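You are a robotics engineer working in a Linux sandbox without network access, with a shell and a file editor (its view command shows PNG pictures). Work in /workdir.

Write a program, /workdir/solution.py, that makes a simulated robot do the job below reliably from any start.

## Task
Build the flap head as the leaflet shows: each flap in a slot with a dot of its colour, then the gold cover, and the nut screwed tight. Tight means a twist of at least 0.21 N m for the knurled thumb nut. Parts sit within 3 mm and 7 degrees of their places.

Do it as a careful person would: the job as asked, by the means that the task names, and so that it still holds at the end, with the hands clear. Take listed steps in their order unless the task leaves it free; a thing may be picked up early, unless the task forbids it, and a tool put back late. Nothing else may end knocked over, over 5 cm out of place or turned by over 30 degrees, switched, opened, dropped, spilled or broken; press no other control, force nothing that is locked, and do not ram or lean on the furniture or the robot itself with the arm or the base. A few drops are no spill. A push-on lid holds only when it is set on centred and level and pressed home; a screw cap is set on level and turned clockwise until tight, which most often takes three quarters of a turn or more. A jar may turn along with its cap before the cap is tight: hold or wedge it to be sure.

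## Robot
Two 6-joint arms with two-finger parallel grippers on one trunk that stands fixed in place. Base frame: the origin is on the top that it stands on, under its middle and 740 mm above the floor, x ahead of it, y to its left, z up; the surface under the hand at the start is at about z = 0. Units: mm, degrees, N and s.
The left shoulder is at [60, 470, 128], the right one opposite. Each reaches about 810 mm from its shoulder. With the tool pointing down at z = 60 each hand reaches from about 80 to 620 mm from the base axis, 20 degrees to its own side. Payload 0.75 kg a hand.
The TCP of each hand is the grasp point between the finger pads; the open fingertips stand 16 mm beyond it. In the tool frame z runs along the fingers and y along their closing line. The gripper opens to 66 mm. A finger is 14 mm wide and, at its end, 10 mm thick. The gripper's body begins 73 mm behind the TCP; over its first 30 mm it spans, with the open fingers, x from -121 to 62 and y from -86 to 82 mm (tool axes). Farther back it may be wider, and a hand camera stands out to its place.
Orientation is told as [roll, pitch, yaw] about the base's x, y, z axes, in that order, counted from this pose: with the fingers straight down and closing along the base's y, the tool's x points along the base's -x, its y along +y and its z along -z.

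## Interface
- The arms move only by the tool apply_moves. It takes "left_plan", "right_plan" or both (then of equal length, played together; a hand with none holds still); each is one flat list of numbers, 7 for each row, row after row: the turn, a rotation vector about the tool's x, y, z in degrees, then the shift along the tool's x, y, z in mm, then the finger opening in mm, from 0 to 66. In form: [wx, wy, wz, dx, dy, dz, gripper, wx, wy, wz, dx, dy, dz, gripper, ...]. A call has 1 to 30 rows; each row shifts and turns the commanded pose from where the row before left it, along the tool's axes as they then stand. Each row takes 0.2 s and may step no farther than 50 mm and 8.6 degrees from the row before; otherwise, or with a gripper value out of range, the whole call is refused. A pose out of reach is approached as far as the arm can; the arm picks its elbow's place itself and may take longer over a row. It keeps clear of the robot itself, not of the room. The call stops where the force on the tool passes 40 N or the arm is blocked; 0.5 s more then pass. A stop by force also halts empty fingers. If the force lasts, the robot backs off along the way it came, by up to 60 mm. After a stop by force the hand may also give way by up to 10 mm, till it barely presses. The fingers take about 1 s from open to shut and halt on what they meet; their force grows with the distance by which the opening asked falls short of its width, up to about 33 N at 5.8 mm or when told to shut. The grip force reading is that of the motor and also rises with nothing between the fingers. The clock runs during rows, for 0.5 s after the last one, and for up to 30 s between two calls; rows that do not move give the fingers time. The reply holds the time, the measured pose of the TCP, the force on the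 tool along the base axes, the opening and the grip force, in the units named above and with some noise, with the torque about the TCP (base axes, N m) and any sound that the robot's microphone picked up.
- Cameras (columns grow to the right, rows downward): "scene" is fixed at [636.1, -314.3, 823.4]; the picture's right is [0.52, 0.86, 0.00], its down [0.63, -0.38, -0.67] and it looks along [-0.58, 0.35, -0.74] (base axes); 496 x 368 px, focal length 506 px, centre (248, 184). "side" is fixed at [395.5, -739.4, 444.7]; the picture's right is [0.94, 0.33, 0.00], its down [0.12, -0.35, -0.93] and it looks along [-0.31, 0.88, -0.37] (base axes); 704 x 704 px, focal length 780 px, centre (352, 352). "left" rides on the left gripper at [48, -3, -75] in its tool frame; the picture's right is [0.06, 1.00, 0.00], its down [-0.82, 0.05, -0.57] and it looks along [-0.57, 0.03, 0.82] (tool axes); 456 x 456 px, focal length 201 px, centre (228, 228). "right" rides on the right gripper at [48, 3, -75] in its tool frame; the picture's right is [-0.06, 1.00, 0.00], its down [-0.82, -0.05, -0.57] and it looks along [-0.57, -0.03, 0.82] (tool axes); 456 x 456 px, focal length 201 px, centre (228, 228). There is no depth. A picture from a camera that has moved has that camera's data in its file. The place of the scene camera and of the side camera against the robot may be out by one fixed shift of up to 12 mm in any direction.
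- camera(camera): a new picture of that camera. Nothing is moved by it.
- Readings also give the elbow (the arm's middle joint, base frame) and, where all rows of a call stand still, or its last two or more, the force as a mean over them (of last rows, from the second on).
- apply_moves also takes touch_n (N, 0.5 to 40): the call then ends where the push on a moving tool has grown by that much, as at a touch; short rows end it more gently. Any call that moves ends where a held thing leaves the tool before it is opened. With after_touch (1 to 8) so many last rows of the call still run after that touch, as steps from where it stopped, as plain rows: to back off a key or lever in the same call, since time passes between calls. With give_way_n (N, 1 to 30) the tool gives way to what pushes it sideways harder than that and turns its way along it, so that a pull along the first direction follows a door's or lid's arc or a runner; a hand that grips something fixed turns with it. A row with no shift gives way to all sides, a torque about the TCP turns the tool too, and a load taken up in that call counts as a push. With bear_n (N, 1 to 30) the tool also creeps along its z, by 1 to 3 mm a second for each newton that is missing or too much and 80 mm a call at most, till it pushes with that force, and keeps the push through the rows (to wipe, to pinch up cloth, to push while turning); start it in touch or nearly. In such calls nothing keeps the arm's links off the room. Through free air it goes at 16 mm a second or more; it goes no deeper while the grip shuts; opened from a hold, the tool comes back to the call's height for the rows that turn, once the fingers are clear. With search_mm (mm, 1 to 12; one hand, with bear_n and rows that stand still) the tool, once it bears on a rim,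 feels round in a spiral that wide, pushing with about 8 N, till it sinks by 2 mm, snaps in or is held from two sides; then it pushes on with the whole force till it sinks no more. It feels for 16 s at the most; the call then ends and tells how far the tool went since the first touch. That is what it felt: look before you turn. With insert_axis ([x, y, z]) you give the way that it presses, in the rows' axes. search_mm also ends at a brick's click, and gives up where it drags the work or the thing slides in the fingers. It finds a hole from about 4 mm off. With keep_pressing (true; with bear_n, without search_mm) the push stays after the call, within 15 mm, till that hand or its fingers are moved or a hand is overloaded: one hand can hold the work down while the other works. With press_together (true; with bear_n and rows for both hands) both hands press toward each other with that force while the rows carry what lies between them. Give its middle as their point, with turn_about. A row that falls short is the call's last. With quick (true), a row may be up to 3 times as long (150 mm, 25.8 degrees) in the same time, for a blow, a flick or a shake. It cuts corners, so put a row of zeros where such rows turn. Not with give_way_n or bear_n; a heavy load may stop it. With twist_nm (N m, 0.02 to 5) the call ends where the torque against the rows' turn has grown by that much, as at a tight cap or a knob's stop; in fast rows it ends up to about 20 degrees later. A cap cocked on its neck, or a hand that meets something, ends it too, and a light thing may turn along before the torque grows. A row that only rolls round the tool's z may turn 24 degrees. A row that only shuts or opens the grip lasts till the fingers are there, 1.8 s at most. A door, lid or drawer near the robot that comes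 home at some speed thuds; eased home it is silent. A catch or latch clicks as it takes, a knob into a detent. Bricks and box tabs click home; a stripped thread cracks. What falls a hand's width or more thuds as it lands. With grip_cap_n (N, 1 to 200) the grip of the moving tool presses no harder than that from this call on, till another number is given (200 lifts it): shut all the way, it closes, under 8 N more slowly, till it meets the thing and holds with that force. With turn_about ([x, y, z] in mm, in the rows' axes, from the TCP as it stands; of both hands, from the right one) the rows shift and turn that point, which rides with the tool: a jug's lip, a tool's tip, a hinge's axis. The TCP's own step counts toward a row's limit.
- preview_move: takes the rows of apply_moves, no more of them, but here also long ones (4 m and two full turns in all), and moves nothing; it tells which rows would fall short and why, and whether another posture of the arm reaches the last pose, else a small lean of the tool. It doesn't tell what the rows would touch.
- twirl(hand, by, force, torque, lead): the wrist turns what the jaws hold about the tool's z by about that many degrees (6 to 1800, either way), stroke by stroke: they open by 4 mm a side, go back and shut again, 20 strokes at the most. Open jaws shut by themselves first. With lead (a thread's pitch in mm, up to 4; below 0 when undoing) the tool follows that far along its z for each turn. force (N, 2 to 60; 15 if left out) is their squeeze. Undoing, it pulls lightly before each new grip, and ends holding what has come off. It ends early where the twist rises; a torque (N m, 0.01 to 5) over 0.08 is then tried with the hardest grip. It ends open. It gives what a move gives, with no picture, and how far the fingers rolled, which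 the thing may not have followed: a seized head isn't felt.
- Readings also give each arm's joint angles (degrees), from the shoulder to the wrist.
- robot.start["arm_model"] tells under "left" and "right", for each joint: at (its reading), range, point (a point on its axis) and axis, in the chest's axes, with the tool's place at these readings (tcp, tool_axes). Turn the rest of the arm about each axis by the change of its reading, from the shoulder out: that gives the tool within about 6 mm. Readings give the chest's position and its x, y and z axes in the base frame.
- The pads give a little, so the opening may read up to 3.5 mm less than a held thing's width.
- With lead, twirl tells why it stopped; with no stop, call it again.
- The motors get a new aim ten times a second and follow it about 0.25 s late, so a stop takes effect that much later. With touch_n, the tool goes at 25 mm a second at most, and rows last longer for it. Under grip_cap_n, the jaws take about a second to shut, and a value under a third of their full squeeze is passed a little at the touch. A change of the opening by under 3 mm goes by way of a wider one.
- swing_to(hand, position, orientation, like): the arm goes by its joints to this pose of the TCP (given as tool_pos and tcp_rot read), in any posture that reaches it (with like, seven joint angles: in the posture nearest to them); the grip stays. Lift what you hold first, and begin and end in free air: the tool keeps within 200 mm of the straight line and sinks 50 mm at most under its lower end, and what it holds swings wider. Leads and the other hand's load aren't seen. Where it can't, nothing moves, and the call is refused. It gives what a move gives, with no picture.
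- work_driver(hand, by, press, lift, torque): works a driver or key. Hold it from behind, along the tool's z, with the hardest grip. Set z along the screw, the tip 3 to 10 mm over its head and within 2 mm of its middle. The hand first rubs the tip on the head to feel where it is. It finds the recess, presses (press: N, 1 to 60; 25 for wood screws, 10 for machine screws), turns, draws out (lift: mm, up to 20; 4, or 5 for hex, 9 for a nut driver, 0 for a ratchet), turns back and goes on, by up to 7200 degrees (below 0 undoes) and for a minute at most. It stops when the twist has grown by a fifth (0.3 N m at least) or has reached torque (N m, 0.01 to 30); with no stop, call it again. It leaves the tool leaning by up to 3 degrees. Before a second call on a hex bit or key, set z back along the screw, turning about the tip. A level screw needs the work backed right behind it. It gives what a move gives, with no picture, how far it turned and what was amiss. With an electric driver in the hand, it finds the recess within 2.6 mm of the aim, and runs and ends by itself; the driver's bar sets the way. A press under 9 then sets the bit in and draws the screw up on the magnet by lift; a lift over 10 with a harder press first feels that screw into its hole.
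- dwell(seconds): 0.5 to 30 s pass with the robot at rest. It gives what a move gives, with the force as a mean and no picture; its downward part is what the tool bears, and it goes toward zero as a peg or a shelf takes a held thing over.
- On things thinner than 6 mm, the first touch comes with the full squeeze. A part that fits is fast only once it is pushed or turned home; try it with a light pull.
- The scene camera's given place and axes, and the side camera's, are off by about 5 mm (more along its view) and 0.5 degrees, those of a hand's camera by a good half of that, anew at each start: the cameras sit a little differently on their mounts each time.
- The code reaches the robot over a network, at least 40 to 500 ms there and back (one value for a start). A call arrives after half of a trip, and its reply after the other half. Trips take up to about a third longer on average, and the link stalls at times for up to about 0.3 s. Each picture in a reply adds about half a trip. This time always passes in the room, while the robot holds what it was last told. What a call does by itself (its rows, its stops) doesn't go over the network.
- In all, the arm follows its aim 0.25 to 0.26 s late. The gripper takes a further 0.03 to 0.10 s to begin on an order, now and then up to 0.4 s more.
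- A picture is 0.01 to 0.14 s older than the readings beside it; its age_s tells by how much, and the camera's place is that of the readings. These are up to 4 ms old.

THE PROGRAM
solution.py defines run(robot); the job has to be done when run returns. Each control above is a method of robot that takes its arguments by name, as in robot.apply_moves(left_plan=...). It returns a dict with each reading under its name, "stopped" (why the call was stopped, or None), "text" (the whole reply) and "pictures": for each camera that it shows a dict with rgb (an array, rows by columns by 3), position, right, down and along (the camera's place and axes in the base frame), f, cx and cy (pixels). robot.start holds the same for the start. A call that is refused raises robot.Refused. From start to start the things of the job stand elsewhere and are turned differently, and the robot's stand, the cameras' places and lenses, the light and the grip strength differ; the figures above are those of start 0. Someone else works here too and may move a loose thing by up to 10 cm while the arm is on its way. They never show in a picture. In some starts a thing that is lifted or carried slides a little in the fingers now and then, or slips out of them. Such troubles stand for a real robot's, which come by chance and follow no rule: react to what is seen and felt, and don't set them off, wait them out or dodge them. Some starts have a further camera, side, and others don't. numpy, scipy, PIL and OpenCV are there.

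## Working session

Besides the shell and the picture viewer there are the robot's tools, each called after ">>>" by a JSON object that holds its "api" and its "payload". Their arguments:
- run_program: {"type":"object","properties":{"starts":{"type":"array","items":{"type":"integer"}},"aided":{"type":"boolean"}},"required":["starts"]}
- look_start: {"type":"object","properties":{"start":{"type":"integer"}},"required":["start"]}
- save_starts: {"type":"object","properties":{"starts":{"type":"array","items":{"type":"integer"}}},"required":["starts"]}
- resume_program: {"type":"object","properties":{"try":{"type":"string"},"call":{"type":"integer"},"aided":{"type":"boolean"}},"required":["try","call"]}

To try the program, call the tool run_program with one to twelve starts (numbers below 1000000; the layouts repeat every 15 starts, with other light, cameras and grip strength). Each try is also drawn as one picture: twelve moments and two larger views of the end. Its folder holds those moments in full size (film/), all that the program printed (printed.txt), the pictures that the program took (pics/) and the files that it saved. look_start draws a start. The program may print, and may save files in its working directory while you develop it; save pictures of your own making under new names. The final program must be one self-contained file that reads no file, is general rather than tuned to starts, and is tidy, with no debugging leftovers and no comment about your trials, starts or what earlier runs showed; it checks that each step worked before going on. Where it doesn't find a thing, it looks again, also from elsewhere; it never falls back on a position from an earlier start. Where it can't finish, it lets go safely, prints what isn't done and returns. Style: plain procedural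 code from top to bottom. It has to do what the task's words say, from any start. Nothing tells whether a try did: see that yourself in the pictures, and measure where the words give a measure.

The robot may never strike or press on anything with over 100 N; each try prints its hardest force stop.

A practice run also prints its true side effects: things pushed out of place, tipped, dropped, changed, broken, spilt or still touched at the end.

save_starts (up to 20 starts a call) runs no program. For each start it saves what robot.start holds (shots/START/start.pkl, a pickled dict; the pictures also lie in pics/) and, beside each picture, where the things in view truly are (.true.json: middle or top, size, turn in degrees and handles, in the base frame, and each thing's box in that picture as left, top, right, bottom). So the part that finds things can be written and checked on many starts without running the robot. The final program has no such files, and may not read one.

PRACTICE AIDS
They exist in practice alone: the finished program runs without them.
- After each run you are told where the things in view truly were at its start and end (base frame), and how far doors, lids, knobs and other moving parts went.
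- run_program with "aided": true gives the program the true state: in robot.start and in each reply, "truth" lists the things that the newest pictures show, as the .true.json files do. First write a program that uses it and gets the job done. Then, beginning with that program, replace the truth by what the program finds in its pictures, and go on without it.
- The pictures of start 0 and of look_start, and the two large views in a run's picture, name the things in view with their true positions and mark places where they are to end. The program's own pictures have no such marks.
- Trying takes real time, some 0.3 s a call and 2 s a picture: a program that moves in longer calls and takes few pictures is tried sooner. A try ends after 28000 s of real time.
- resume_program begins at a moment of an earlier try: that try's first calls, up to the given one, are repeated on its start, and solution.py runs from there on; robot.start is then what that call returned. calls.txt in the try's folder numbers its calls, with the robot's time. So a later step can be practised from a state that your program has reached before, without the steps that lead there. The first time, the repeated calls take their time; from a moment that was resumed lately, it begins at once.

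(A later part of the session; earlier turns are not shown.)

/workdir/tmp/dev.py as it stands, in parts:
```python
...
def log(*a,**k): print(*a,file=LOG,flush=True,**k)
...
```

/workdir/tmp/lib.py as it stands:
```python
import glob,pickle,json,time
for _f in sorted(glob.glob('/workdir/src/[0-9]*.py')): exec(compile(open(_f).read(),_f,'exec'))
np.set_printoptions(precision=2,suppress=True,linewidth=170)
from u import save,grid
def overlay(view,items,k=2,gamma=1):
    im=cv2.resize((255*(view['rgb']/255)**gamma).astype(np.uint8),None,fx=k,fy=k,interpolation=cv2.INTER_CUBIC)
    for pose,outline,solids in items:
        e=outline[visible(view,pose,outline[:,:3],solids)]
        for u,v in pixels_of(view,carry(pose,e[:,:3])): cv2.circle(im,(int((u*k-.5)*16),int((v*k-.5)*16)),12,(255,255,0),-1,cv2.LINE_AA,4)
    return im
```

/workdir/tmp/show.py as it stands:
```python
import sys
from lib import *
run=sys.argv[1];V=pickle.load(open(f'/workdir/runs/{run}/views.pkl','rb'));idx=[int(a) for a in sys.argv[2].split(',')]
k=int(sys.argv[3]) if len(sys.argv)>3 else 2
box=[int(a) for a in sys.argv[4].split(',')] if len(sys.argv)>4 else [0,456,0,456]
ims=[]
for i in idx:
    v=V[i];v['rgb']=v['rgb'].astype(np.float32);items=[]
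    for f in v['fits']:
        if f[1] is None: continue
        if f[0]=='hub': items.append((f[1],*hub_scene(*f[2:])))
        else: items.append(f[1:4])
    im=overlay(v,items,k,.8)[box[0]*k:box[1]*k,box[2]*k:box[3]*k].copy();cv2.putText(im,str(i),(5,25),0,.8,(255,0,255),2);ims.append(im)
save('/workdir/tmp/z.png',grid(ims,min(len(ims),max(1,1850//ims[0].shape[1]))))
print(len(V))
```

View /workdir/tmp/z.png

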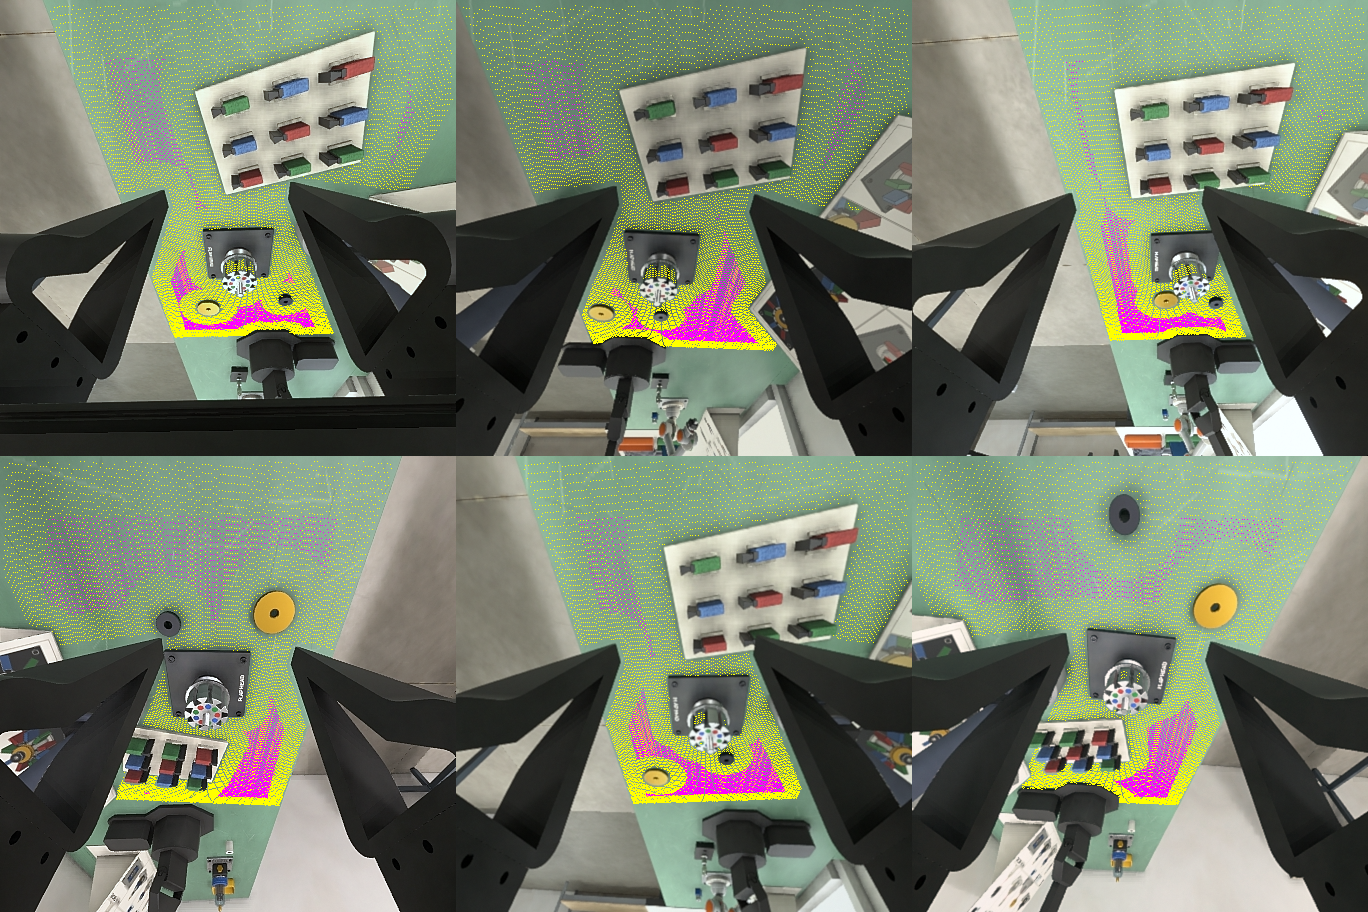

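>>> {"api": "run_program", "payload": {"starts": [1,2,4,7,6,8,9,10]}}

```text
start 1: the program ran to its end; ended at 935 s after 418 calls; force stops 0; side effects: none; picture: runs/020_start1/film.png
truly, at the start (base frame, mm): red abrasive flap middle [91.0, -159.0, 26.0], turned -167.0 degrees; green abrasive flap middle [164.0, -189.0, 26.0], turned -167.0 degrees; blue abrasive flap middle [29.0, -173.0, 26.0], turned -167.0 degrees; red abrasive flap middle [143.0, -99.0, 26.0], turned -167.0 degrees; green abrasive flap middle [81.0, -114.0, 26.0], turned -167.0 degrees; blue abrasive flap middle [102.0, -204.0, 26.0], turned -167.0 degrees; red abrasive flap middle [40.0, -218.0, 26.0], turned -167.0 degrees; green abrasive flap middle [19.0, -129.0, 26.0], turned -167.0 degrees; blue abrasive flap middle [154.0, -144.0, 26.0], turned -167.0 degrees; gold cover disc middle [232.0, 252.0, 5.0], turned 121.0 degrees; knurled thumb nut middle [43.0, 215.0, 8.0], turned 117.0 degrees; new element middle [215.0, -580.0, 15.0], turned 90.0 degrees; sample clevis pin middle [155.0, 680.0, 38.0], turned 110.0 degrees; black pin block middle [155.0, 680.0, 9.0], turned 86.0 degrees
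truly, at the end (base frame, mm): red abrasive flap middle [133.0, 108.0, 57.0], turned 120.0 degrees; green abrasive flap middle [189.0, 98.0, 58.0], turned 40.0 degrees; blue abrasive flap middle [163.0, 113.0, 57.0], turned 80.0 degrees; red abrasive flap middle [198.0, 70.0, 57.0], turned 0.0 degrees; green abrasive flap middle [114.0, 85.0, 57.0], turned 160.0 degrees; blue abrasive flap middle [188.0, 42.0, 57.0], turned -40.0 degrees; red abrasive flap middle [133.0, 33.0, 57.0], turned -120.0 degrees; green abrasive flap middle [163.0, 27.0, 57.0], turned -80.0 degrees; blue abrasive flap middle [114.0, 55.0, 57.0], turned -160.0 degrees; gold cover disc middle [155.0, 71.0, 81.0], turned 100.0 degrees; knurled thumb nut middle [155.0, 70.0, 93.0], turned 123.0 degrees; new element middle [215.0, -580.0, 15.0], turned 90.0 degrees; sample clevis pin middle [155.0, 680.0, 38.0], turned 110.0 degrees; cream flap holder middle [91.0, -157.0, 8.0], turned 102.0 degrees; black pin block middle [155.0, 680.0, 9.0], turned 86.0 degrees; clear filter bowl middle [185.0, -780.0, 92.0], turned 90.0 degrees
The flap head is built and its nut is tight.

start 2: the program ran to its end; ended at 246 s after 125 calls; force stops 0; side effects: none; picture: runs/020_start2/film.png
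truly, at the start (base frame, mm): red abrasive flap middle [63.0, -186.0, 26.0], turned -169.0 degrees; green abrasive flap middle [135.0, -219.0, 26.0], turned -169.0 degrees; blue abrasive flap middle [0.0, -198.0, 26.0], turned -169.0 degrees; red abrasive flap middle [118.0, -129.0, 26.0], turned -169.0 degrees; green abrasive flap middle [55.0, -141.0, 26.0], turned -169.0 degrees; blue abrasive flap middle [72.0, -231.0, 26.0], turned -169.0 degrees; red abrasive flap middle [9.0, -243.0, 26.0], turned -169.0 degrees; green abrasive flap middle [-8.0, -153.0, 26.0], turned -169.0 degrees; blue abrasive flap middle [126.0, -174.0, 26.0], turned -169.0 degrees; gold cover disc middle [261.0, 134.0, 5.0], turned 55.0 degrees; knurled thumb nut middle [136.0, 215.0, 8.0], turned 60.0 degrees; sample clevis pin middle [155.0, 630.0, 38.0], turned 110.0 degrees; black pin block middle [155.0, 630.0, 9.0], turned 86.0 degrees; new element middle [215.0, -630.0, 15.0], turned 90.0 degrees
truly, at the end (base frame, mm): red abrasive flap middle [133.0, 57.0, 57.0], turned 120.0 degrees; green abrasive flap middle [135.0, -223.0, 26.0], turned -170.0 degrees; blue abrasive flap middle [1.0, -200.0, 26.0], turned -170.0 degrees; red abrasive flap middle [198.0, 20.0, 57.0], turned 0.0 degrees; green abrasive flap middle [56.0, -143.0, 26.0], turned -170.0 degrees; blue abrasive flap middle [72.0, -234.0, 26.0], turned -170.0 degrees; red abrasive flap middle [9.0, -245.0, 26.0], turned -170.0 degrees; green abrasive flap middle [-7.0, -154.0, 26.0], turned -170.0 degrees; blue abrasive flap middle [127.0, -177.0, 26.0], turned -169.0 degrees; gold cover disc middle [261.0, 134.0, 5.0], turned 55.0 degrees; knurled thumb nut middle [136.0, 215.0, 8.0], turned 60.0 degrees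; new element middle [215.0, -630.0, 15.0], turned 90.0 degrees; sample clevis pin middle [155.0, 630.0, 38.0], turned 110.0 degrees; black pin block middle [155.0, 630.0, 9.0], turned 86.0 degrees; cream flap holder middle [64.0, -189.0, 8.0], turned 100.0 degrees
Not done: 7 of the flaps, the cover and the nut

start 4: the program ran to its end; ended at 892 s after 399 calls; force stops 0; side effects: none; picture: runs/020_start4/film.png
truly, at the start (base frame, mm): red abrasive flap middle [101.0, -148.0, 26.0], turned -176.0 degrees; green abrasive flap middle [168.0, -190.0, 26.0], turned -176.0 degrees; blue abrasive flap middle [37.0, -152.0, 26.0], turned -176.0 degrees; red abrasive flap middle [162.0, -98.0, 26.0], turned -176.0 degrees; green abrasive flap middle [98.0, -102.0, 26.0], turned -176.0 degrees; blue abrasive flap middle [104.0, -194.0, 26.0], turned -176.0 degrees; red abrasive flap middle [40.0, -198.0, 26.0], turned -176.0 degrees; green abrasive flap middle [34.0, -106.0, 26.0], turned -176.0 degrees; blue abrasive flap middle [165.0, -144.0, 26.0], turned -176.0 degrees; gold cover disc middle [138.0, 202.0, 5.0], turned 96.0 degrees; knurled thumb nut middle [21.0, 212.0, 8.0], turned 109.0 degrees; new element middle [165.0, -580.0, 15.0], turned 90.0 degrees; cream flap holder middle [101.0, -148.0, 8.0], turned 94.0 degrees; sample clevis pin middle [105.0, 680.0, 38.0], turned 110.0 degrees
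truly, at the end (base frame, mm): red abrasive flap middle [148.0, 70.0, 57.0], turned 0.0 degrees; green abrasive flap middle [64.0, 85.0, 57.0], turned 160.0 degrees; blue abrasive flap middle [113.0, 113.0, 58.0], turned 80.0 degrees; red abrasive flap middle [83.0, 108.0, 57.0], turned 120.0 degrees; green abrasive flap middle [138.0, 98.0, 57.0], turned 40.0 degrees; blue abrasive flap middle [64.0, 55.0, 57.0], turned -160.0 degrees; red abrasive flap middle [83.0, 32.0, 57.0], turned -120.0 degrees; green abrasive flap middle [113.0, 27.0, 58.0], turned -80.0 degrees; blue abrasive flap middle [138.0, 42.0, 57.0], turned -40.0 degrees; gold cover disc middle [105.0, 69.0, 81.0], turned 71.0 degrees; knurled thumb nut middle [105.0, 70.0, 93.0], turned 96.0 degrees; new element middle [165.0, -580.0, 15.0], turned 90.0 degrees; sample clevis pin middle [105.0, 680.0, 38.0], turned 110.0 degrees; cream flap holder middle [101.0, -153.0, 8.0], turned 93.0 degrees; black pin block middle [105.0, 680.0, 9.0], turned 86.0 degrees; clear filter bowl middle [135.0, -780.0, 92.0], turned 90.0 degrees
The flap head is built and its nut is tight.

start 7: the program ran to its end; ended at 951 s after 437 calls; force stops 0; side effects: none; picture: runs/020_start7/film.png
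truly, at the start (base frame, mm): red abrasive flap middle [210.0, 151.0, 26.0], turned 15.0 degrees; green abrasive flap middle [137.0, 179.0, 26.0], turned 15.0 degrees; blue abrasive flap middle [272.0, 167.0, 26.0], turned 15.0 degrees; red abrasive flap middle [160.0, 90.0, 26.0], turned 15.0 degrees; green abrasive flap middle [222.0, 107.0, 26.0], turned 15.0 degrees; blue abrasive flap middle [199.0, 196.0, 26.0], turned 15.0 degrees; red abrasive flap middle [261.0, 212.0, 26.0], turned 15.0 degrees; green abrasive flap middle [284.0, 123.0, 26.0], turned 15.0 degrees; blue abrasive flap middle [149.0, 135.0, 26.0], turned 15.0 degrees; gold cover disc middle [3.0, -255.0, 5.0], turned -103.0 degrees; knurled thumb nut middle [146.0, -251.0, 8.0], turned -79.0 degrees; cream flap holder middle [210.0, 151.0, 8.0], turned -75.0 degrees; leaflet middle [488.0, -29.0, 133.0], turned -100.0 degrees
truly, at the end (base frame, mm): red abrasive flap middle [102.0, -70.0, 57.0], turned 180.0 degrees; green abrasive flap middle [111.0, -98.0, 58.0], turned -140.0 degrees; blue abrasive flap middle [137.0, -114.0, 58.0], turned -100.0 degrees; red abrasive flap middle [167.0, -108.0, 57.0], turned -60.0 degrees; green abrasive flap middle [137.0, -27.0, 57.0], turned 100.0 degrees; blue abrasive flap middle [112.0, -42.0, 57.0], turned 140.0 degrees; red abrasive flap middle [167.0, -32.0, 57.0], turned 60.0 degrees; green abrasive flap middle [186.0, -85.0, 58.0], turned -20.0 degrees; blue abrasive flap middle [186.0, -55.0, 57.0], turned 20.0 degrees; gold cover disc middle [145.0, -70.0, 81.0], turned -139.0 degrees; knurled thumb nut middle [145.0, -70.0, 93.0], turned -81.0 degrees; cream flap holder middle [210.0, 151.0, 8.0], turned -76.0 degrees; sample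 clevis pin middle [145.0, -680.0, 38.0], turned -70.0 degrees; black pin block middle [145.0, -680.0, 9.0], turned -94.0 degrees; leaflet middle [464.0, 780.0, 133.0], turned -90.0 degrees; leaflet middle [488.0, -29.0, 133.0], turned -100.0 degrees
The flap head is built and its nut is tight.

start 6: the program ran to its end; ended at 748 s after 401 calls; force stops 0; side effects: none; picture: runs/020_start6/film.png
truly, at the start (base frame, mm): red abrasive flap middle [93.0, -190.0, 26.0], turned 149.0 degrees; green abrasive flap middle [125.0, -262.0, 26.0], turned 149.0 degrees; blue abrasive flap middle [38.0, -157.0, 26.0], turned 149.0 degrees; red abrasive flap middle [172.0, -183.0, 26.0], turned 149.0 degrees; green abrasive flap middle [117.0, -150.0, 26.0], turned 149.0 degrees; blue abrasive flap middle [70.0, -230.0, 26.0], turned 149.0 degrees; red abrasive flap middle [15.0, -197.0, 26.0], turned 149.0 degrees; green abrasive flap middle [62.0, -118.0, 26.0], turned 149.0 degrees; blue abrasive flap middle [148.0, -222.0, 26.0], turned 149.0 degrees; gold cover disc middle [288.0, 143.0, 5.0], turned 79.0 degrees; knurled thumb nut middle [5.0, 241.0, 8.0], turned 105.0 degrees; new element middle [215.0, -580.0, 15.0], turned 90.0 degrees; sample clevis pin middle [155.0, 680.0, 38.0], turned 110.0 degrees; clear filter bowl middle [185.0, -780.0, 92.0], turned 90.0 degrees; black pin block middle [155.0, 680.0, 9.0], turned 86.0 degrees
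truly, at the end (base frame, mm): red abrasive flap middle [133.0, 33.0, 57.0], turned -120.0 degrees; green abrasive flap middle [163.0, 27.0, 57.0], turned -80.0 degrees; blue abrasive flap middle [188.0, 42.0, 57.0], turned -40.0 degrees; red abrasive flap middle [133.0, 108.0, 57.0], turned 120.0 degrees; green abrasive flap middle [114.0, 85.0, 57.0], turned 160.0 degrees; blue abrasive flap middle [163.0, 114.0, 58.0], turned 80.0 degrees; red abrasive flap middle [198.0, 70.0, 57.0], turned 0.0 degrees; green abrasive flap middle [188.0, 98.0, 57.0], turned 40.0 degrees; blue abrasive flap middle [114.0, 55.0, 57.0], turned -160.0 degrees; gold cover disc middle [156.0, 70.0, 81.0], turned 49.0 degrees; knurled thumb nut middle [155.0, 70.0, 93.0], turned 129.0 degrees; new element middle [215.0, -580.0, 15.0], turned 90.0 degrees; cream flap holder middle [94.0, -188.0, 8.0], turned 59.0 degrees; sample clevis pin middle [155.0, 680.0, 38.0], turned 110.0 degrees; black pin block middle [155.0, 680.0, 9.0], turned 86.0 degrees; clear filter bowl middle [185.0, -780.0, 92.0], turned 90.0 degrees
The flap head is built and its nut is tight.

start 8: the program ran to its end; ended at 889 s after 437 calls; force stops 0; side effects: none; picture: runs/020_start8/film.png
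truly, at the start (base frame, mm): red abrasive flap middle [143.0, -193.0, 26.0], turned -147.0 degrees; green abrasive flap middle [221.0, -197.0, 26.0], turned -147.0 degrees; blue abrasive flap middle [89.0, -227.0, 26.0], turned -147.0 degrees; red abrasive flap middle [172.0, -119.0, 26.0], turned -147.0 degrees; green abrasive flap middle [118.0, -154.0, 26.0], turned -147.0 degrees; blue abrasive flap middle [168.0, -231.0, 26.0], turned -147.0 degrees; red abrasive flap middle [114.0, -266.0, 26.0], turned -147.0 degrees; green abrasive flap middle [64.0, -188.0, 26.0], turned -147.0 degrees; blue abrasive flap middle [197.0, -158.0, 26.0], turned -147.0 degrees; gold cover disc middle [251.0, 266.0, 5.0], turned 117.0 degrees; knurled thumb nut middle [122.0, 298.0, 8.0], turned 52.0 degrees; sample clevis pin middle [155.0, 680.0, 38.0], turned 110.0 degrees; cream flap holder middle [143.0, -193.0, 8.0], turned 123.0 degrees; black pin block middle [155.0, 680.0, 9.0], turned 86.0 degrees; new element middle [215.0, -580.0, 15.0], turned 90.0 degrees
truly, at the end (base frame, mm): red abrasive flap middle [133.0, 32.0, 57.0], turned -120.0 degrees; green abrasive flap middle [189.0, 98.0, 58.0], turned 40.0 degrees; blue abrasive flap middle [189.0, 42.0, 58.0], turned -40.0 degrees; red abrasive flap middle [198.0, 70.0, 57.0], turned 0.0 degrees; green abrasive flap middle [114.0, 85.0, 57.0], turned 160.0 degrees; blue abrasive flap middle [163.0, 114.0, 58.0], turned 80.0 degrees; red abrasive flap middle [133.0, 108.0, 58.0], turned 120.0 degrees; green abrasive flap middle [163.0, 27.0, 57.0], turned -80.0 degrees; blue abrasive flap middle [114.0, 55.0, 57.0], turned -160.0 degrees; gold cover disc middle [155.0, 70.0, 81.0], turned 88.0 degrees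; knurled thumb nut middle [155.0, 70.0, 93.0], turned 29.0 degrees; new element middle [215.0, -580.0, 15.0], turned 90.0 degrees; cream flap holder middle [143.0, -193.0, 8.0], turned 122.0 degrees; clear filter bowl middle [185.0, -780.0, 92.0], turned 90.0 degrees
The flap head is built and its nut is tight.

start 9: the program ran to its end; ended at 683 s after 335 calls; force stops 0; side effects: none; picture: runs/020_start9/film.png
truly, at the start (base frame, mm): red abrasive flap middle [91.0, -163.0, 26.0], turned 159.0 degrees; green abrasive flap middle [135.0, -229.0, 26.0], turned 159.0 degrees; blue abrasive flap middle [32.0, -140.0, 26.0], turned 159.0 degrees; red abrasive flap middle [168.0, -143.0, 26.0], turned 159.0 degrees; green abrasive flap middle [108.0, -120.0, 26.0], turned 159.0 degrees; blue abrasive flap middle [75.0, -206.0, 26.0], turned 159.0 degrees; red abrasive flap middle [15.0, -183.0, 26.0], turned 159.0 degrees; green abrasive flap middle [48.0, -97.0, 26.0], turned 159.0 degrees; blue abrasive flap middle [151.0, -186.0, 26.0], turned 159.0 degrees; gold cover disc middle [106.0, 297.0, 5.0], turned 73.0 degrees; knurled thumb nut middle [68.0, 224.0, 8.0], turned 120.0 degrees; new element middle [165.0, -580.0, 15.0], turned 90.0 degrees; sample clevis pin middle [105.0, 680.0, 38.0], turned 110.0 degrees
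truly, at the end (base frame, mm): red abrasive flap middle [83.0, 32.0, 57.0], turned -120.0 degrees; green abrasive flap middle [139.0, 98.0, 57.0], turned 40.0 degrees; blue abrasive flap middle [22.0, -152.0, 26.0], turned 161.0 degrees; red abrasive flap middle [148.0, 70.0, 57.0], turned 0.0 degrees; green abrasive flap middle [153.0, -74.0, 22.0], turned 130.0 degrees; blue abrasive flap middle [67.0, -216.0, 26.0], turned 161.0 degrees; red abrasive flap middle [83.0, 108.0, 58.0], turned 120.0 degrees; green abrasive flap middle [200.0, -121.0, 10.0], turned 118.0 degrees; blue abrasive flap middle [143.0, -194.0, 26.0], turned 161.0 degrees; gold cover disc middle [106.0, 297.0, 5.0], turned 73.0 degrees; knurled thumb nut middle [68.0, 224.0, 8.0], turned 120.0 degrees; new element middle [165.0, -580.0, 15.0], turned 90.0 degrees; cream flap holder middle [83.0, -173.0, 8.0], turned 71.0 degrees; black pin block middle [105.0, 680.0, 9.0], turned 86.0 degrees; clear filter bowl middle [135.0, -780.0, 92.0], turned 90.0 degrees
Not done: 6 of the flaps, the cover and the nut

start 10: the program ran to its end; ended at 817 s after 409 calls; force stops 0; side effects: none; picture: runs/020_start10/film.png
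truly, at the start (base frame, mm): red abrasive flap middle [76.0, -174.0, 26.0], turned -164.0 degrees; green abrasive flap middle [150.0, -201.0, 26.0], turned -164.0 degrees; blue abrasive flap middle [15.0, -192.0, 26.0], turned -164.0 degrees; red abrasive flap middle [125.0, -113.0, 26.0], turned -164.0 degrees; green abrasive flap middle [64.0, -130.0, 26.0], turned -164.0 degrees; blue abrasive flap middle [89.0, -218.0, 26.0], turned -164.0 degrees; red abrasive flap middle [27.0, -236.0, 26.0], turned -164.0 degrees; green abrasive flap middle [2.0, -147.0, 26.0], turned -164.0 degrees; blue abrasive flap middle [138.0, -157.0, 26.0], turned -164.0 degrees; gold cover disc middle [82.0, 301.0, 5.0], turned 118.0 degrees; knurled thumb nut middle [41.0, 171.0, 8.0], turned 96.0 degrees; sample clevis pin middle [105.0, 680.0, 38.0], turned 110.0 degrees; new element middle [165.0, -580.0, 15.0], turned 90.0 degrees; black pin block middle [105.0, 680.0, 9.0], turned 86.0 degrees
truly, at the end (base frame, mm): red abrasive flap middle [149.0, 70.0, 57.0], turned 0.0 degrees; green abrasive flap middle [112.0, 27.0, 57.0], turned -80.0 degrees; blue abrasive flap middle [113.0, 113.0, 57.0], turned 80.0 degrees; red abrasive flap middle [84.0, 108.0, 57.0], turned 120.0 degrees; green abrasive flap middle [139.0, 98.0, 58.0], turned 40.0 degrees; blue abrasive flap middle [138.0, 42.0, 57.0], turned -40.0 degrees; red abrasive flap middle [83.0, 32.0, 57.0], turned -120.0 degrees; green abrasive flap middle [64.0, 85.0, 57.0], turned 160.0 degrees; blue abrasive flap middle [64.0, 55.0, 57.0], turned -160.0 degrees; gold cover disc middle [104.0, 70.0, 81.0], turned 103.0 degrees; knurled thumb nut middle [105.0, 70.0, 93.0], turned -6.0 degrees; new element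 middle [165.0, -580.0, 15.0], turned 90.0 degrees; sample clevis pin middle [105.0, 680.0, 38.0], turned 110.0 degrees; cream flap holder middle [75.0, -172.0, 8.0], turned 105.0 degrees; black pin block middle [105.0, 680.0, 9.0], turned 86.0 degrees; clear filter bowl middle [135.0, -780.0, 92.0], turned 90.0 degrees
The flap head is built and its nut is tight.
```

```bash
cd /workdir && cat > tmp/r.py <<'EOF'
import sys,glob,re
def nums(s): return [float(x) for x in re.findall(r'-?\d+\.?\d*(?:e-?\d+)?',s)]
for f in sorted(glob.glob(f'/workdir/runs/{sys.argv[1]}_*/log.txt')):
    out=[];cur=None;grip=None;plain=0
    def flush():
        global cur,plain
        if cur is None: return
        head,toks=cur
        if all(t in('L','H','i','ok') for t in toks) and toks.count('L')<=3 and toks.count('H')<=2: plain+=1
        else: out.append(head+' '+' '.join(toks))
    cur=('start',[])
    for l in open(f):
        v=re.findall(r'\[view (\d+)',l);v='#'+v[-1] if v else '';l=re.sub(r' *\[view \d+ t=\d+\]','',l).strip();w=l.split();T=cur[1]
        if not w: continue
        n=nums(l)
        if w[0] in('SLOT','FETCH'): flush();cur=(f'{w[0][0]}{w[1]} c={l.split("cost")[1].split()[0]}:',[])
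        elif w[0]=='pick':
            if n[0]<0.66: T.append(f'p{n[0]}{v}')
        elif w[0]=='gap': grip=n[1]
        elif w[0]=='held':
            if 'None' in l: T.append(f'HELDFAIL{v} gap{n[-1]}')
            elif max(map(abs,n[:3]))>4 or max(map(abs,n[3:6]))>3: T.append(f'slid{v}{n[:6]}')
        elif w[0]=='hub':
            if n[0]<0.7: T.append(f'h{n[0]}{v}')
            if len(n)>12 and (max(map(abs,n[7:10]))>4 or max(map(abs,n[10:13]))>3): T.append(f'slid{v}{n[7:13]}')
        elif w[0]=='land': T.append('L')
        elif w[0]=='short': pass
        elif w[0]=='in':
            T.append('INFAIL'+v if 'None' in l else 'i' if n[2]<-1.5 and max(map(abs,n[3:6]))<4 else f'in{v}{n}')
        elif w[0]=='home': T.append('H' if n[2]<3 else f'H{n[2]}')
        elif w[0]=='sits': T.append('ok' if n[0]>0.55 and abs(n[3])<2.5 and abs(n[1])+abs(n[2])<2.5 else f'sits{v}{n[:4]}')
        elif w[0]=='seek':
            if l.endswith('[]'): T.append('-')
            elif 'lying' in l or 'on its' in l: T.append('ODD'+v)
        elif w[0] in('stroke','turned','bearings'): pass
        elif w[0]=='tight':
            if n[1]<0.33: T.append(f'TIGHT{n[1]:.2f}')
        elif l.startswith('fix aim'):
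            s=l[15:]
            if s!='None' and 'twist' not in s and 'torque' not in s: T.append('['+re.sub(r'stopped in row \d+ \(\w+ hand\): ','',s)[:28]+']')
        else: T.append('|'+l[:90]+v)
    flush()
    print('==',f.split('/')[-2],'grip',grip,'plain',plain)
    for o in out: print('  ',o[:int(sys.argv[2]) if len(sys.argv)>2 else 330])
EOF
python tmp/r.py 020
```

```text
== 020_start1 grip 32.2 plain 7
   S0 c=0.09: L i H H H ok
   S3 c=0.07: L L L [it sank and bears again, or ] L in#24[2.99, -7.03, -10.99, 0.14, 15.68, -1.04, -10.35, 1.02, 11.92] slid#25[-0.02, 8.44, 0.04, -3.81, 0.03, 5.61] L i H ok
   S4 c=0.08: L L L [it sank and bears again, or ] L in#53[3.26, -0.56, -32.01, -0.01, 4.18, -0.09, -2.63, 0.05, 2.15] H H H ok
   S7 c=0.41: slid#59[0.3, -11.48, -0.22, 8.63, 0.72, -7.54] slid#60[-0.65, 11.23, 0.29, -6.84, -0.71, 9.89] slid#61[-0.15, -10.81, -0.17, 8.89, 0.18, -10.06] L in#62[-2.01, 6.9, 4.82, 0.2, 10.64, 0.23, -6.81, -0.25, 11.34] L in#64[-2.1, 6.37, 5.09, 0.07, 9.99, 0.11, -6.68, -0.26, 8.55] slid#65[0.3, 11.14, 0.3, -6.71, -0.28, 8.76] 
   S8 c=0.03: L i H H ok - -
== 020_start10 grip 33.3 plain 10
   S8 c=0.02: L i H ok - - -
   Fnut c=0.06: h0.69#107 h0.69#108 L i ok sits#111[0.46, -0.31, 0.05, -1.21] ok
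== 020_start2 grip 23.1 plain 1
   S0 c=0.02: L L i H ok ODD#17
   S3 c=0.02: L i H ok -
   S6 c=0.03: p0.18#28 -
   S6 c=0.03: p0.26#31 -
   S6 c=0.03: p0.25#34 -
   S6 c=0.03: p0.24#37 -
   S6 c=0.03: p0.19#40
   S6 c=0.03: p0.49#42
== 020_start4 grip 33.3 plain 8
   S4 c=0.11: L i H4.93 H4.93 H4.66 ok
   S7 c=1.61: L L i H sits#61[0.79, -0.39, 0.05, 4.69] ok
   S2 c=0.06: slid#68[-0.26, -2.63, -0.14, 1.51, -0.17, -5.8] L i H ok
   S8 c=0.02: L L i H H ok - -
== 020_start6 grip 32.9 plain 9
   S1 c=0.07: L in#43[-1.41, -1.22, -4.25, -0.17, 5.86, -0.05, -1.8, -0.05, 3.36] H6.76 H6.17 H5.66 ok
   S5 c=0.04: L L L [it sank and bears again, or ] L i H ok
   S8 c=0.03: L i H ok - -
   Fcover c=0.02: p0.1#93 -
== 020_start7 grip 32.3 plain 6
   start - -
   S0 c=0.07: L L L [it sank and bears again, or ] L i H ok
   S3 c=0.08: slid#23[0.15, -2.23, -0.11, 0.78, 0.07, -3.17] L L L [it sank and bears again, or ] L slid#26[0.02, 9.59, 0.02, -4.14, 0.01, 6.88] L L i H5.19 H3.21 H ok
   S4 c=0.08: L L i H H H ok
   S7 c=0.37: L L L [it sank and bears again, or ] L i H ok
   S8 c=0.02: L i H ok - -
== 020_start8 grip 32.7 plain 10
   S4 c=0.08: L in#51[5.18, -1.54, -0.41, -0.32, 14.22, -0.02, -4.65, -0.16, 8.24] L L in#53[2.93, -1.4, 5.79, -0.22, 13.87, -0.24, -3.59, 0.04, 9.73] L in#55[4.95, -1.69, -2.03, -0.44, 13.89, -0.13, -5.12, -0.11, 9.6] |free 1223 0.010439043190699649#56 |PUT DOWN [ 300. -231.    0.] False
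   S8 c=0.03: L i H ok - -
   Fcover c=0.0: L i H ok -
== 020_start9 grip 21.1 plain 4
   S1 c=0.06: L L in#42[-4.57, -3.74, -0.17, -0.57, 8.03, -0.64, -5.61, 0.07, 7.03] slid#43[-0.49, 9.52, -0.23, -5.17, 0.14, 10.11] L in#44[-3.36, -2.32, -4.79, -0.16, 5.13, -0.42, -2.21, -0.07, 1.07] L L i H8.77 H7.79 H6.74 sits#47[0.62, -0.16, 0.46, 10.28] sits#48[0.38, 0.15, 0.18, 0.92]
   S1 c=0.06: slid#55[0.36, 11.4, -0.86, -10.55, 1.01, 7.88] L L L L in#56[-2.81, -2.22, 3.16, -0.01, 16.19, 0.49, -2.78, -0.48, 8.97] slid#57[-0.1, 15.37, 0.41, -0.53, -0.52, 13.15] L L L L slid#58[-0.68, 13.88, 0.12, -8.89, -0.44, 5.43] L L L L |free 1574 174.55782015117185#59 |free 1613 174.55782015117185#60 |free 105 174.557820
   S1 c=0.06: L L L L in#71[-3.89, -0.0, 4.53, -0.47, 9.97, 0.11, -5.37, -0.35, 7.51] slid#72[0.1, 7.79, 0.41, -2.98, -0.24, 5.63] L L L L slid#73[-0.87, 3.27, -0.11, -3.59, -0.09, 6.79] L L L L |free 1345 0.15333539099598947#74 |PUT DOWN [ 198. -297.    0.] False [the force on the tool change] -
   S1 c=0.06: L L L L slid#83[0.3, 12.29, 0.06, -6.84, 0.1, 7.93] L L L L slid#84[0.02, 7.44, 0.94, -0.23, -0.51, 5.48] L L L L |free 1368 0.9728213354417622#85 |free 1422 0.9728213354417622#86 |free 116 0.9728213354417622#87 |free 1620 0.9728213354417622#88 |free 470 0.9728213354417622#89 |PUT DOWN [ 167.38 -158.21    0.  ] False 
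```

```bash
cd /workdir/tmp; python show.py 020_start1 23,24,25,58,59,60,61,62 3 70,290,153,303; grep -n -A32 "SLOT 7" ../runs/020_start1/log.txt | cut -c1-170 | head -50
```

```text
118
86:SLOT 7 green flap [  11.61 -124.68   23.9 ] cost 0.41 [0. 5. 0.]
87-      [view 56 t=323]   pick 0.77 [ 0.17 -0.4  -0.8   0.98  2.41  0.24]
88-      [view 57 t=325]   pick 0.92 [-0.03  0.34  0.55 -0.16  0.11  2.68]
89-      [view 58 t=332]   pick 0.77 [ 0.19 -0.02  0.02 -0.07  0.12 -0.24]
90-   gap 10.9 33.1 [ 0.32  0.2   0.04 -1.88  1.3  -0.93]
91-      [view 59 t=336]   held [  0.3  -11.48  -0.22   8.63   0.72  -7.54] 10.9
92-      [view 60 t=347]   hub 0.97 [-0.04  0.04 -0.03  0.52 -0.18  0.22] [-0.65 11.23  0.29 -6.84 -0.71  9.89]
93-      [view 61 t=352]   hub 0.99 [ 0.03 -0.1  -0.12  0.17  0.13  0.12] [ -0.15 -10.81  -0.17   8.89   0.18 -10.06]
94-   land 0 [ 0.16  0.03 -6.16] [0.5, -0.4, 7.1] None
95-      [view 62 t=357]   in (array([-2.01,  6.9 ,  4.82]), array([ 0.2 , 10.64,  0.23, -6.81, -0.25, 11.34]))
96-      [view 63 t=362]   hub 0.93 [-0.03  0.06  0.09 -0.13 -0.08 -0.3 ] [-0.05 -0.44 -0.18 -0.04  0.09  2.89]
97-   land 0 [ 0.14 -0.38 -3.15] [0.4, 0.8, 11.8] None
98-      [view 64 t=368]   in (array([-2.1 ,  6.37,  5.09]), array([ 0.07,  9.99,  0.11, -6.68, -0.26,  8.55]))
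99-      [view 65 t=373]   hub 0.97 [-0.04  0.   -0.02 -0.1   0.01  0.03] [ 0.3  11.14  0.3  -6.71 -0.28  8.76]
100-   land 0 [ 0.76  0.12 -5.52] [2.3, 2.0, 3.6] None
101-      [view 66 t=379]   in (array([-0.34,  1.9 , -4.15]), array([-0.01,  3.28,  0.04, -1.72, -0.01,  1.97]))
102-   home [1.08 1.62 3.36] [-1.6, -12.9, 3.7] None
103-   home [1.11 1.74 3.38] [0.3, -2.7, 11.2] None
104-   home [1.2  1.84 3.2 ] [0.1, -7.3, 13.4] None
105-      [view 67 t=393]   sits 0.78 [-0.21  0.33  9.59] [-0.07 -0.18  0.07]
106-      [view 68 t=402]   sits 0.74 [-0.04  0.12  0.3 ] [-0.23  0.14 -0.63]
107-      [view 69 t=406]seek blue flap right [('upright', 0.52, array([  94.78, -201.13,   28.11])), ('upright', 0.69, array([  20.75, -168.46,   23.11])), ('upright', 0
108-SLOT 2 blue flap [  20.75 -168.46   23.11] cost 0.08 [  0. -15.   0.]
109-      [view 70 t=413]   pick 0.81 [-0.19 -0.31 -1.17 -0.81  2.72  3.75]
110-      [view 71 t=415]   pick 0.8 [-0.12  0.3   0.27 -0.19 -0.35 -0.43]
111-      [view 72 t=417]   pick 0.8 [ 0.3  -0.05  0.41  0.11  0.24 -0.55]
112-   gap 10.9 33.2 [0.54 0.17 0.4  0.3  1.95 0.31]
113-      [view 73 t=421]   held [-0.07 -0.25 -0.2  -0.54  0.18  0.8 ] 10.9
114-      [view 74 t=426]   hub 0.91 [ 0.38  0.07  0.02 -0.53  0.38 -0.37] [-0.43 -1.16 -0.18 -0.79 -0.01  1.29]
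115-      [view 75 t=432]   hub 0.86 [-0.11 -0.04 -0.08  0.07  0.1   0.14] [ 0.27  1.45 -0.    0.4  -0.02 -1.07]
116-   land 0 [  0.24  -0.67 -11.61] [2.9, 11.9, 0.4] None
117-      [view 76 t=435]   in (array([ -0.48,  -1.26, -11.48]), array([ 0.17,  0.7 , -0.21, -1.  ,  0.18,  0.85]))
118-   home [ 0.4  -1.17  1.77] [1.1, 7.7, 9.5] None
```

View /workdir/tmp/z.png

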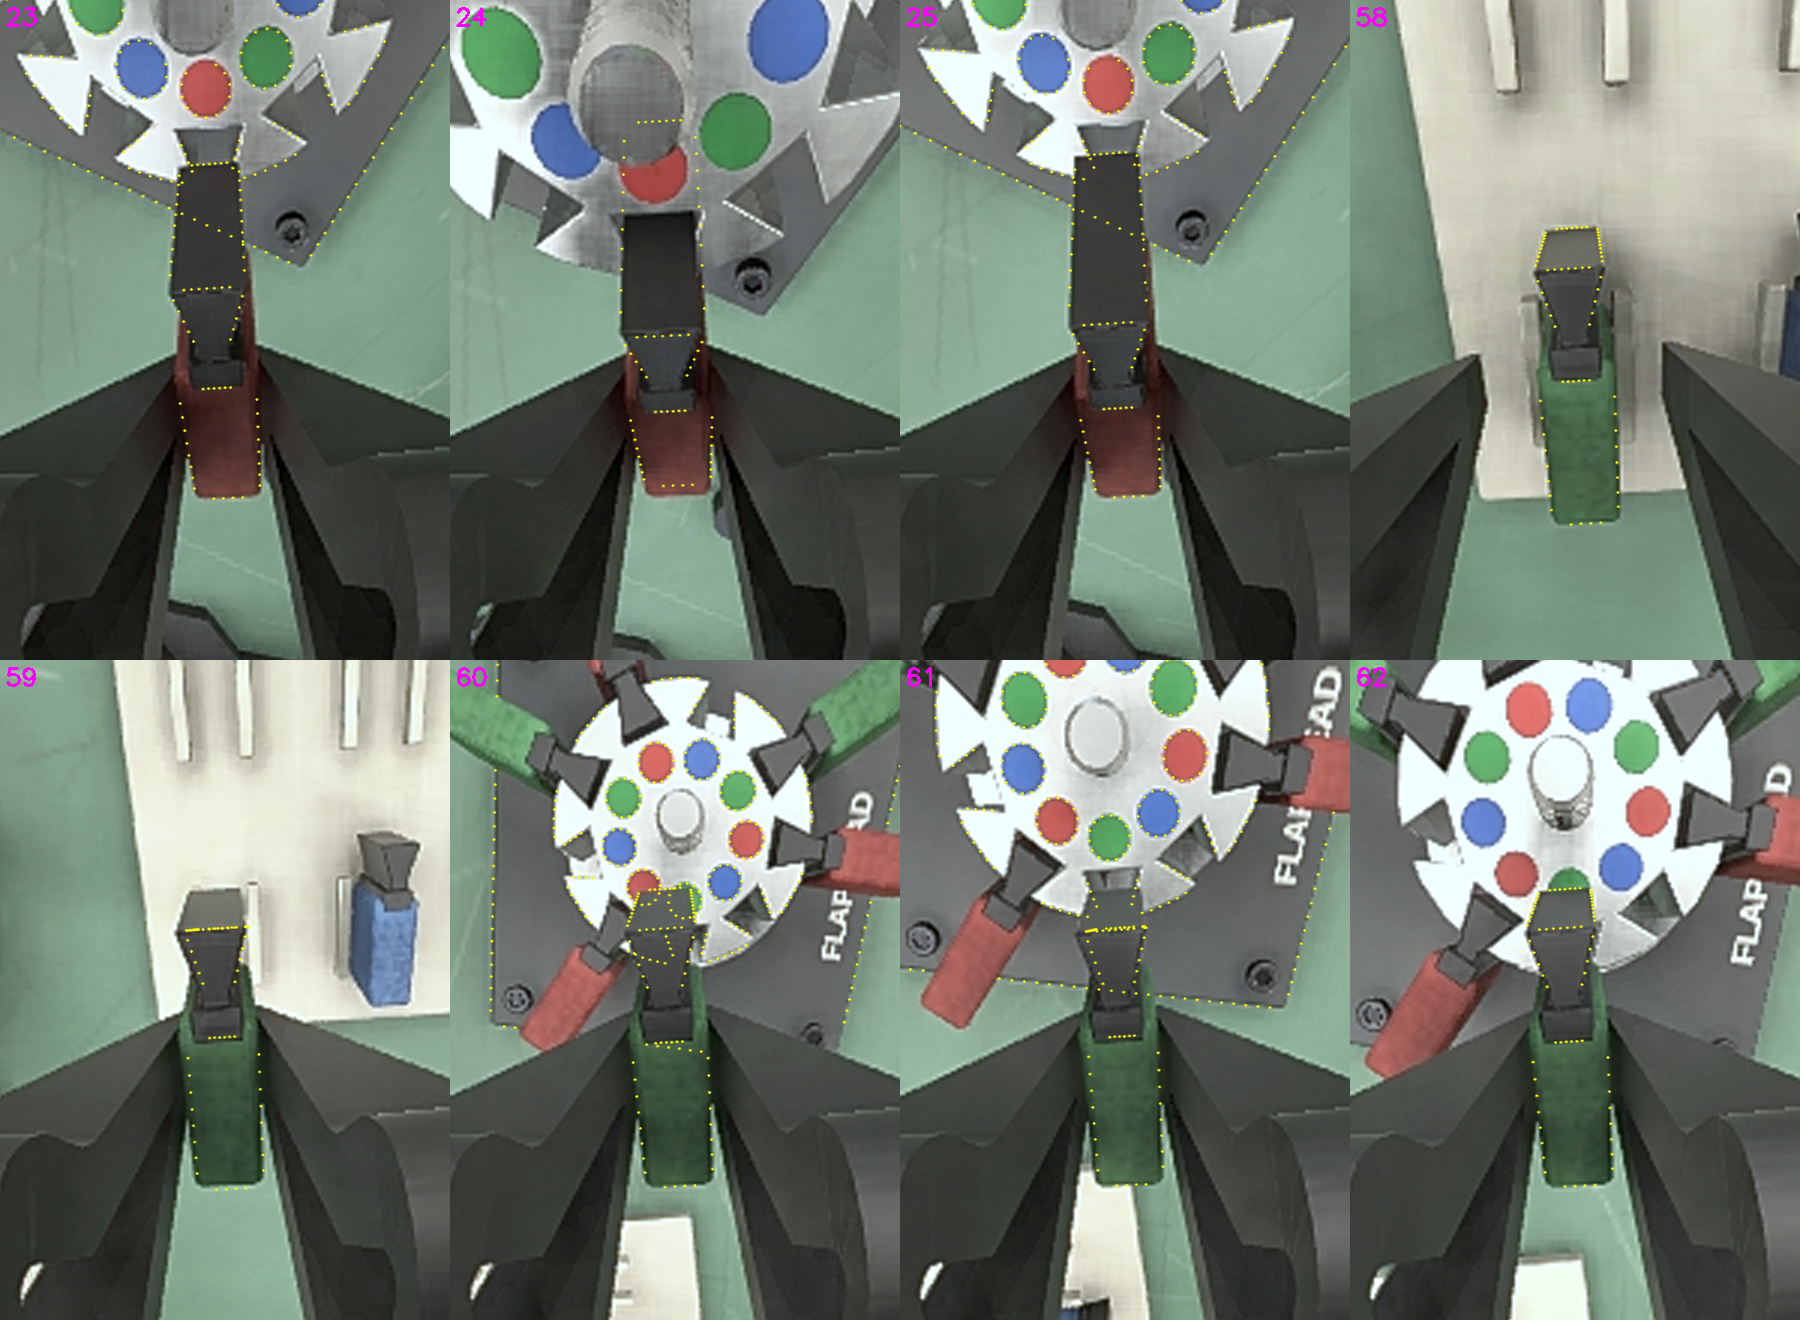

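```bash
cd /workdir/tmp; python show.py 020_start9 41,42,43,44,45,46,47,48 3 70,290,153,303; grep -n -m1 -A36 "SLOT 1" ../runs/020_start9/log.txt | cut -c1-150 | sed 's/array//g; s/  */ /g'; cp z.png z1.png;  python show.py 020_start2 17,26,27,28,29,30 1; grep -A4 -m1 "view 27" ../runs/020_start2/log.txt | cut -c1-200
```

```text
91
45:SLOT 1 green flap [ 131.52 -229.32 28.27] cost 0.06 [ 0. -15. 0.]
46- [view 36 t=155] pick 0.81 [ 0.27 -0.06 -0.37 -2. 2.43 0.95]
47- [view 37 t=157] pick 0.79 [ 0.32 -0.04 0.24 -0.36 0.33 -0.49]
48- [view 38 t=161] pick 0.84 [-0.12 -0.55 0.09 0.12 -0.03 -0.67]
49- gap 10.9 21.1 [-0.04 -0.95 0.3 0.12 -0.51 -0.65]
50- [view 39 t=164] held [ 0.02 -0.55 -0.17 0. 0.23 -0.01] 10.9
51- [view 40 t=171] hub 0.85 [ 0.65 -0.42 0.04 0.55 1.66 0.02] [ 0.14 -0.08 0.16 0.38 0.02 -1.69]
52- [view 41 t=177] hub 0.87 [-0.08 0.05 0.02 -0.32 -0.34 -0.06] [ 0.13 0.53 0.11 0.05 0.03 -0.14]
53- land 0 [ 0.41 4.17 -3.51] [2.2, 11.0, 9.8] None
54- land 1 [-0.01 -0.52 -7.07] [2.6, 7.8, 7.8] None
55- [view 42 t=184] in (([-4.57, -3.74, -0.17]), ([-0.57, 8.03, -0.64, -5.61, 0.07, 7.03]))
56- [view 43 t=189] hub 0.85 [-0. 0.03 0.02 0.08 -0.24 0.11] [-0.49 9.52 -0.23 -5.17 0.14 10.11]
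57- land 0 [-1.32 -1.09 -5.92] [1.1, 2.5, 2.6] None
58- [view 44 t=194] in (([-3.36, -2.32, -4.79]), ([-0.16, 5.13, -0.42, -2.21, -0.07, 1.07]))
59- [view 45 t=198] hub 0.86 [ 0.04 0.06 -0.08 -0.02 0.06 0.22] [-0.53 0.37 0.05 -0.13 -0.26 0.15]
60- land 0 [ 0.12 3.54 -0.03] [1.3, 4.9, 10.6] None
61- land 1 [-0.48 -0.13 -3.42] [2.4, 1.8, 5.6] None
62- [view 46 t=205] in (([-2.43, -1.48, -2.94]), ([-0.17, 3.56, -0.51, -2.45, -0.06, 0.35]))
63- home [-1.11 -1.01 8.77] [0.0, -7.0, 15.9] None
64- home [-1.38 -0.98 7.79] [-0.8, -7.7, 16.9] None
65- home [-1.3 -0.81 6.74] [-0.7, -9.9, 18.4] None
66- [view 47 t=218] sits 0.62 [-0.16 0.46 10.28] [ 0.1 -0.17 0.3 ]
67- [view 48 t=224] sits 0.38 [0.15 0.18 0.92] [-0.07 0.56 -0.52]
68- [view 49 t=227]seek green flap right [('upright', 0.64, ([ 107.2 , -120.47, 25.6 ])), ('upright', 0.61, ([ 46.92, -94.85, 22.58]
69-SLOT 1 green flap [ 107.2 -120.47 25.6 ] cost 0.06 [ 0. -15. 0.]
70- [view 50 t=234] pick 0.85 [ 0.03 -0.24 -0.12 -1.32 2.25 2.82]
71- [view 51 t=235] pick 0.77 [-0.21 -0.09 0.16 -0.18 -0.06 -0.11]
72- [view 52 t=239] pick 0.8 [ 0.14 -0.49 0.17 0.08 -0.18 -0.89]
73- gap 11.2 20.9 [ 0.27 -0.69 -0.11 -0.71 0.41 -1.79]
74- [view 53 t=243] held [ 0.04 0.53 -0.07 0.4 0.29 -1.56] 11.1
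75- [view 54 t=250] hub 0.88 [-0.03 -0.15 0.06 0.17 0.13 -0.4 ] [-0.11 -0.72 0.17 -0.12 -0.13 -0.3 ]
76- [view 55 t=258] hub 0.86 [ 0.02 0.05 0. -0.2 -0.03 0.04] [ 0.36 11.4 -0.86 -10.55 1.01 7.88]
77- land 0 [3.17 3.75 0.97] [1.8, 6.0, 8.8] None
78- land 1 [-1.34 0.04 -1.59] [0.1, 5.2, 8.4] None
79- land 2 [-0.27 -0.38 -1.07] [0.9, 1.2, 6.7] None
80- fix aim after: None
81- land 3 [-0.12 0.28 -5.82] [-0.9, -2.4, 1.2] None
43
      [view 27 t=144]seek red flap right [('upright', 0.63, array([  -8.06, -234.13,   19.6 ]))]
SLOT 6 red flap [  -8.06 -234.13   19.6 ] cost 0.03 [  0. -10.   0.]
      [view 28 t=151]   pick 0.18 [ 0.91 -1.1  -0.67 -0.53  9.18 -4.62]
      [view 29 t=159]seek red flap right []
      [view 30 t=162]seek red flap right [('upright', 0.65, array([  -7.02, -234.2 ,   20.89]))]
```

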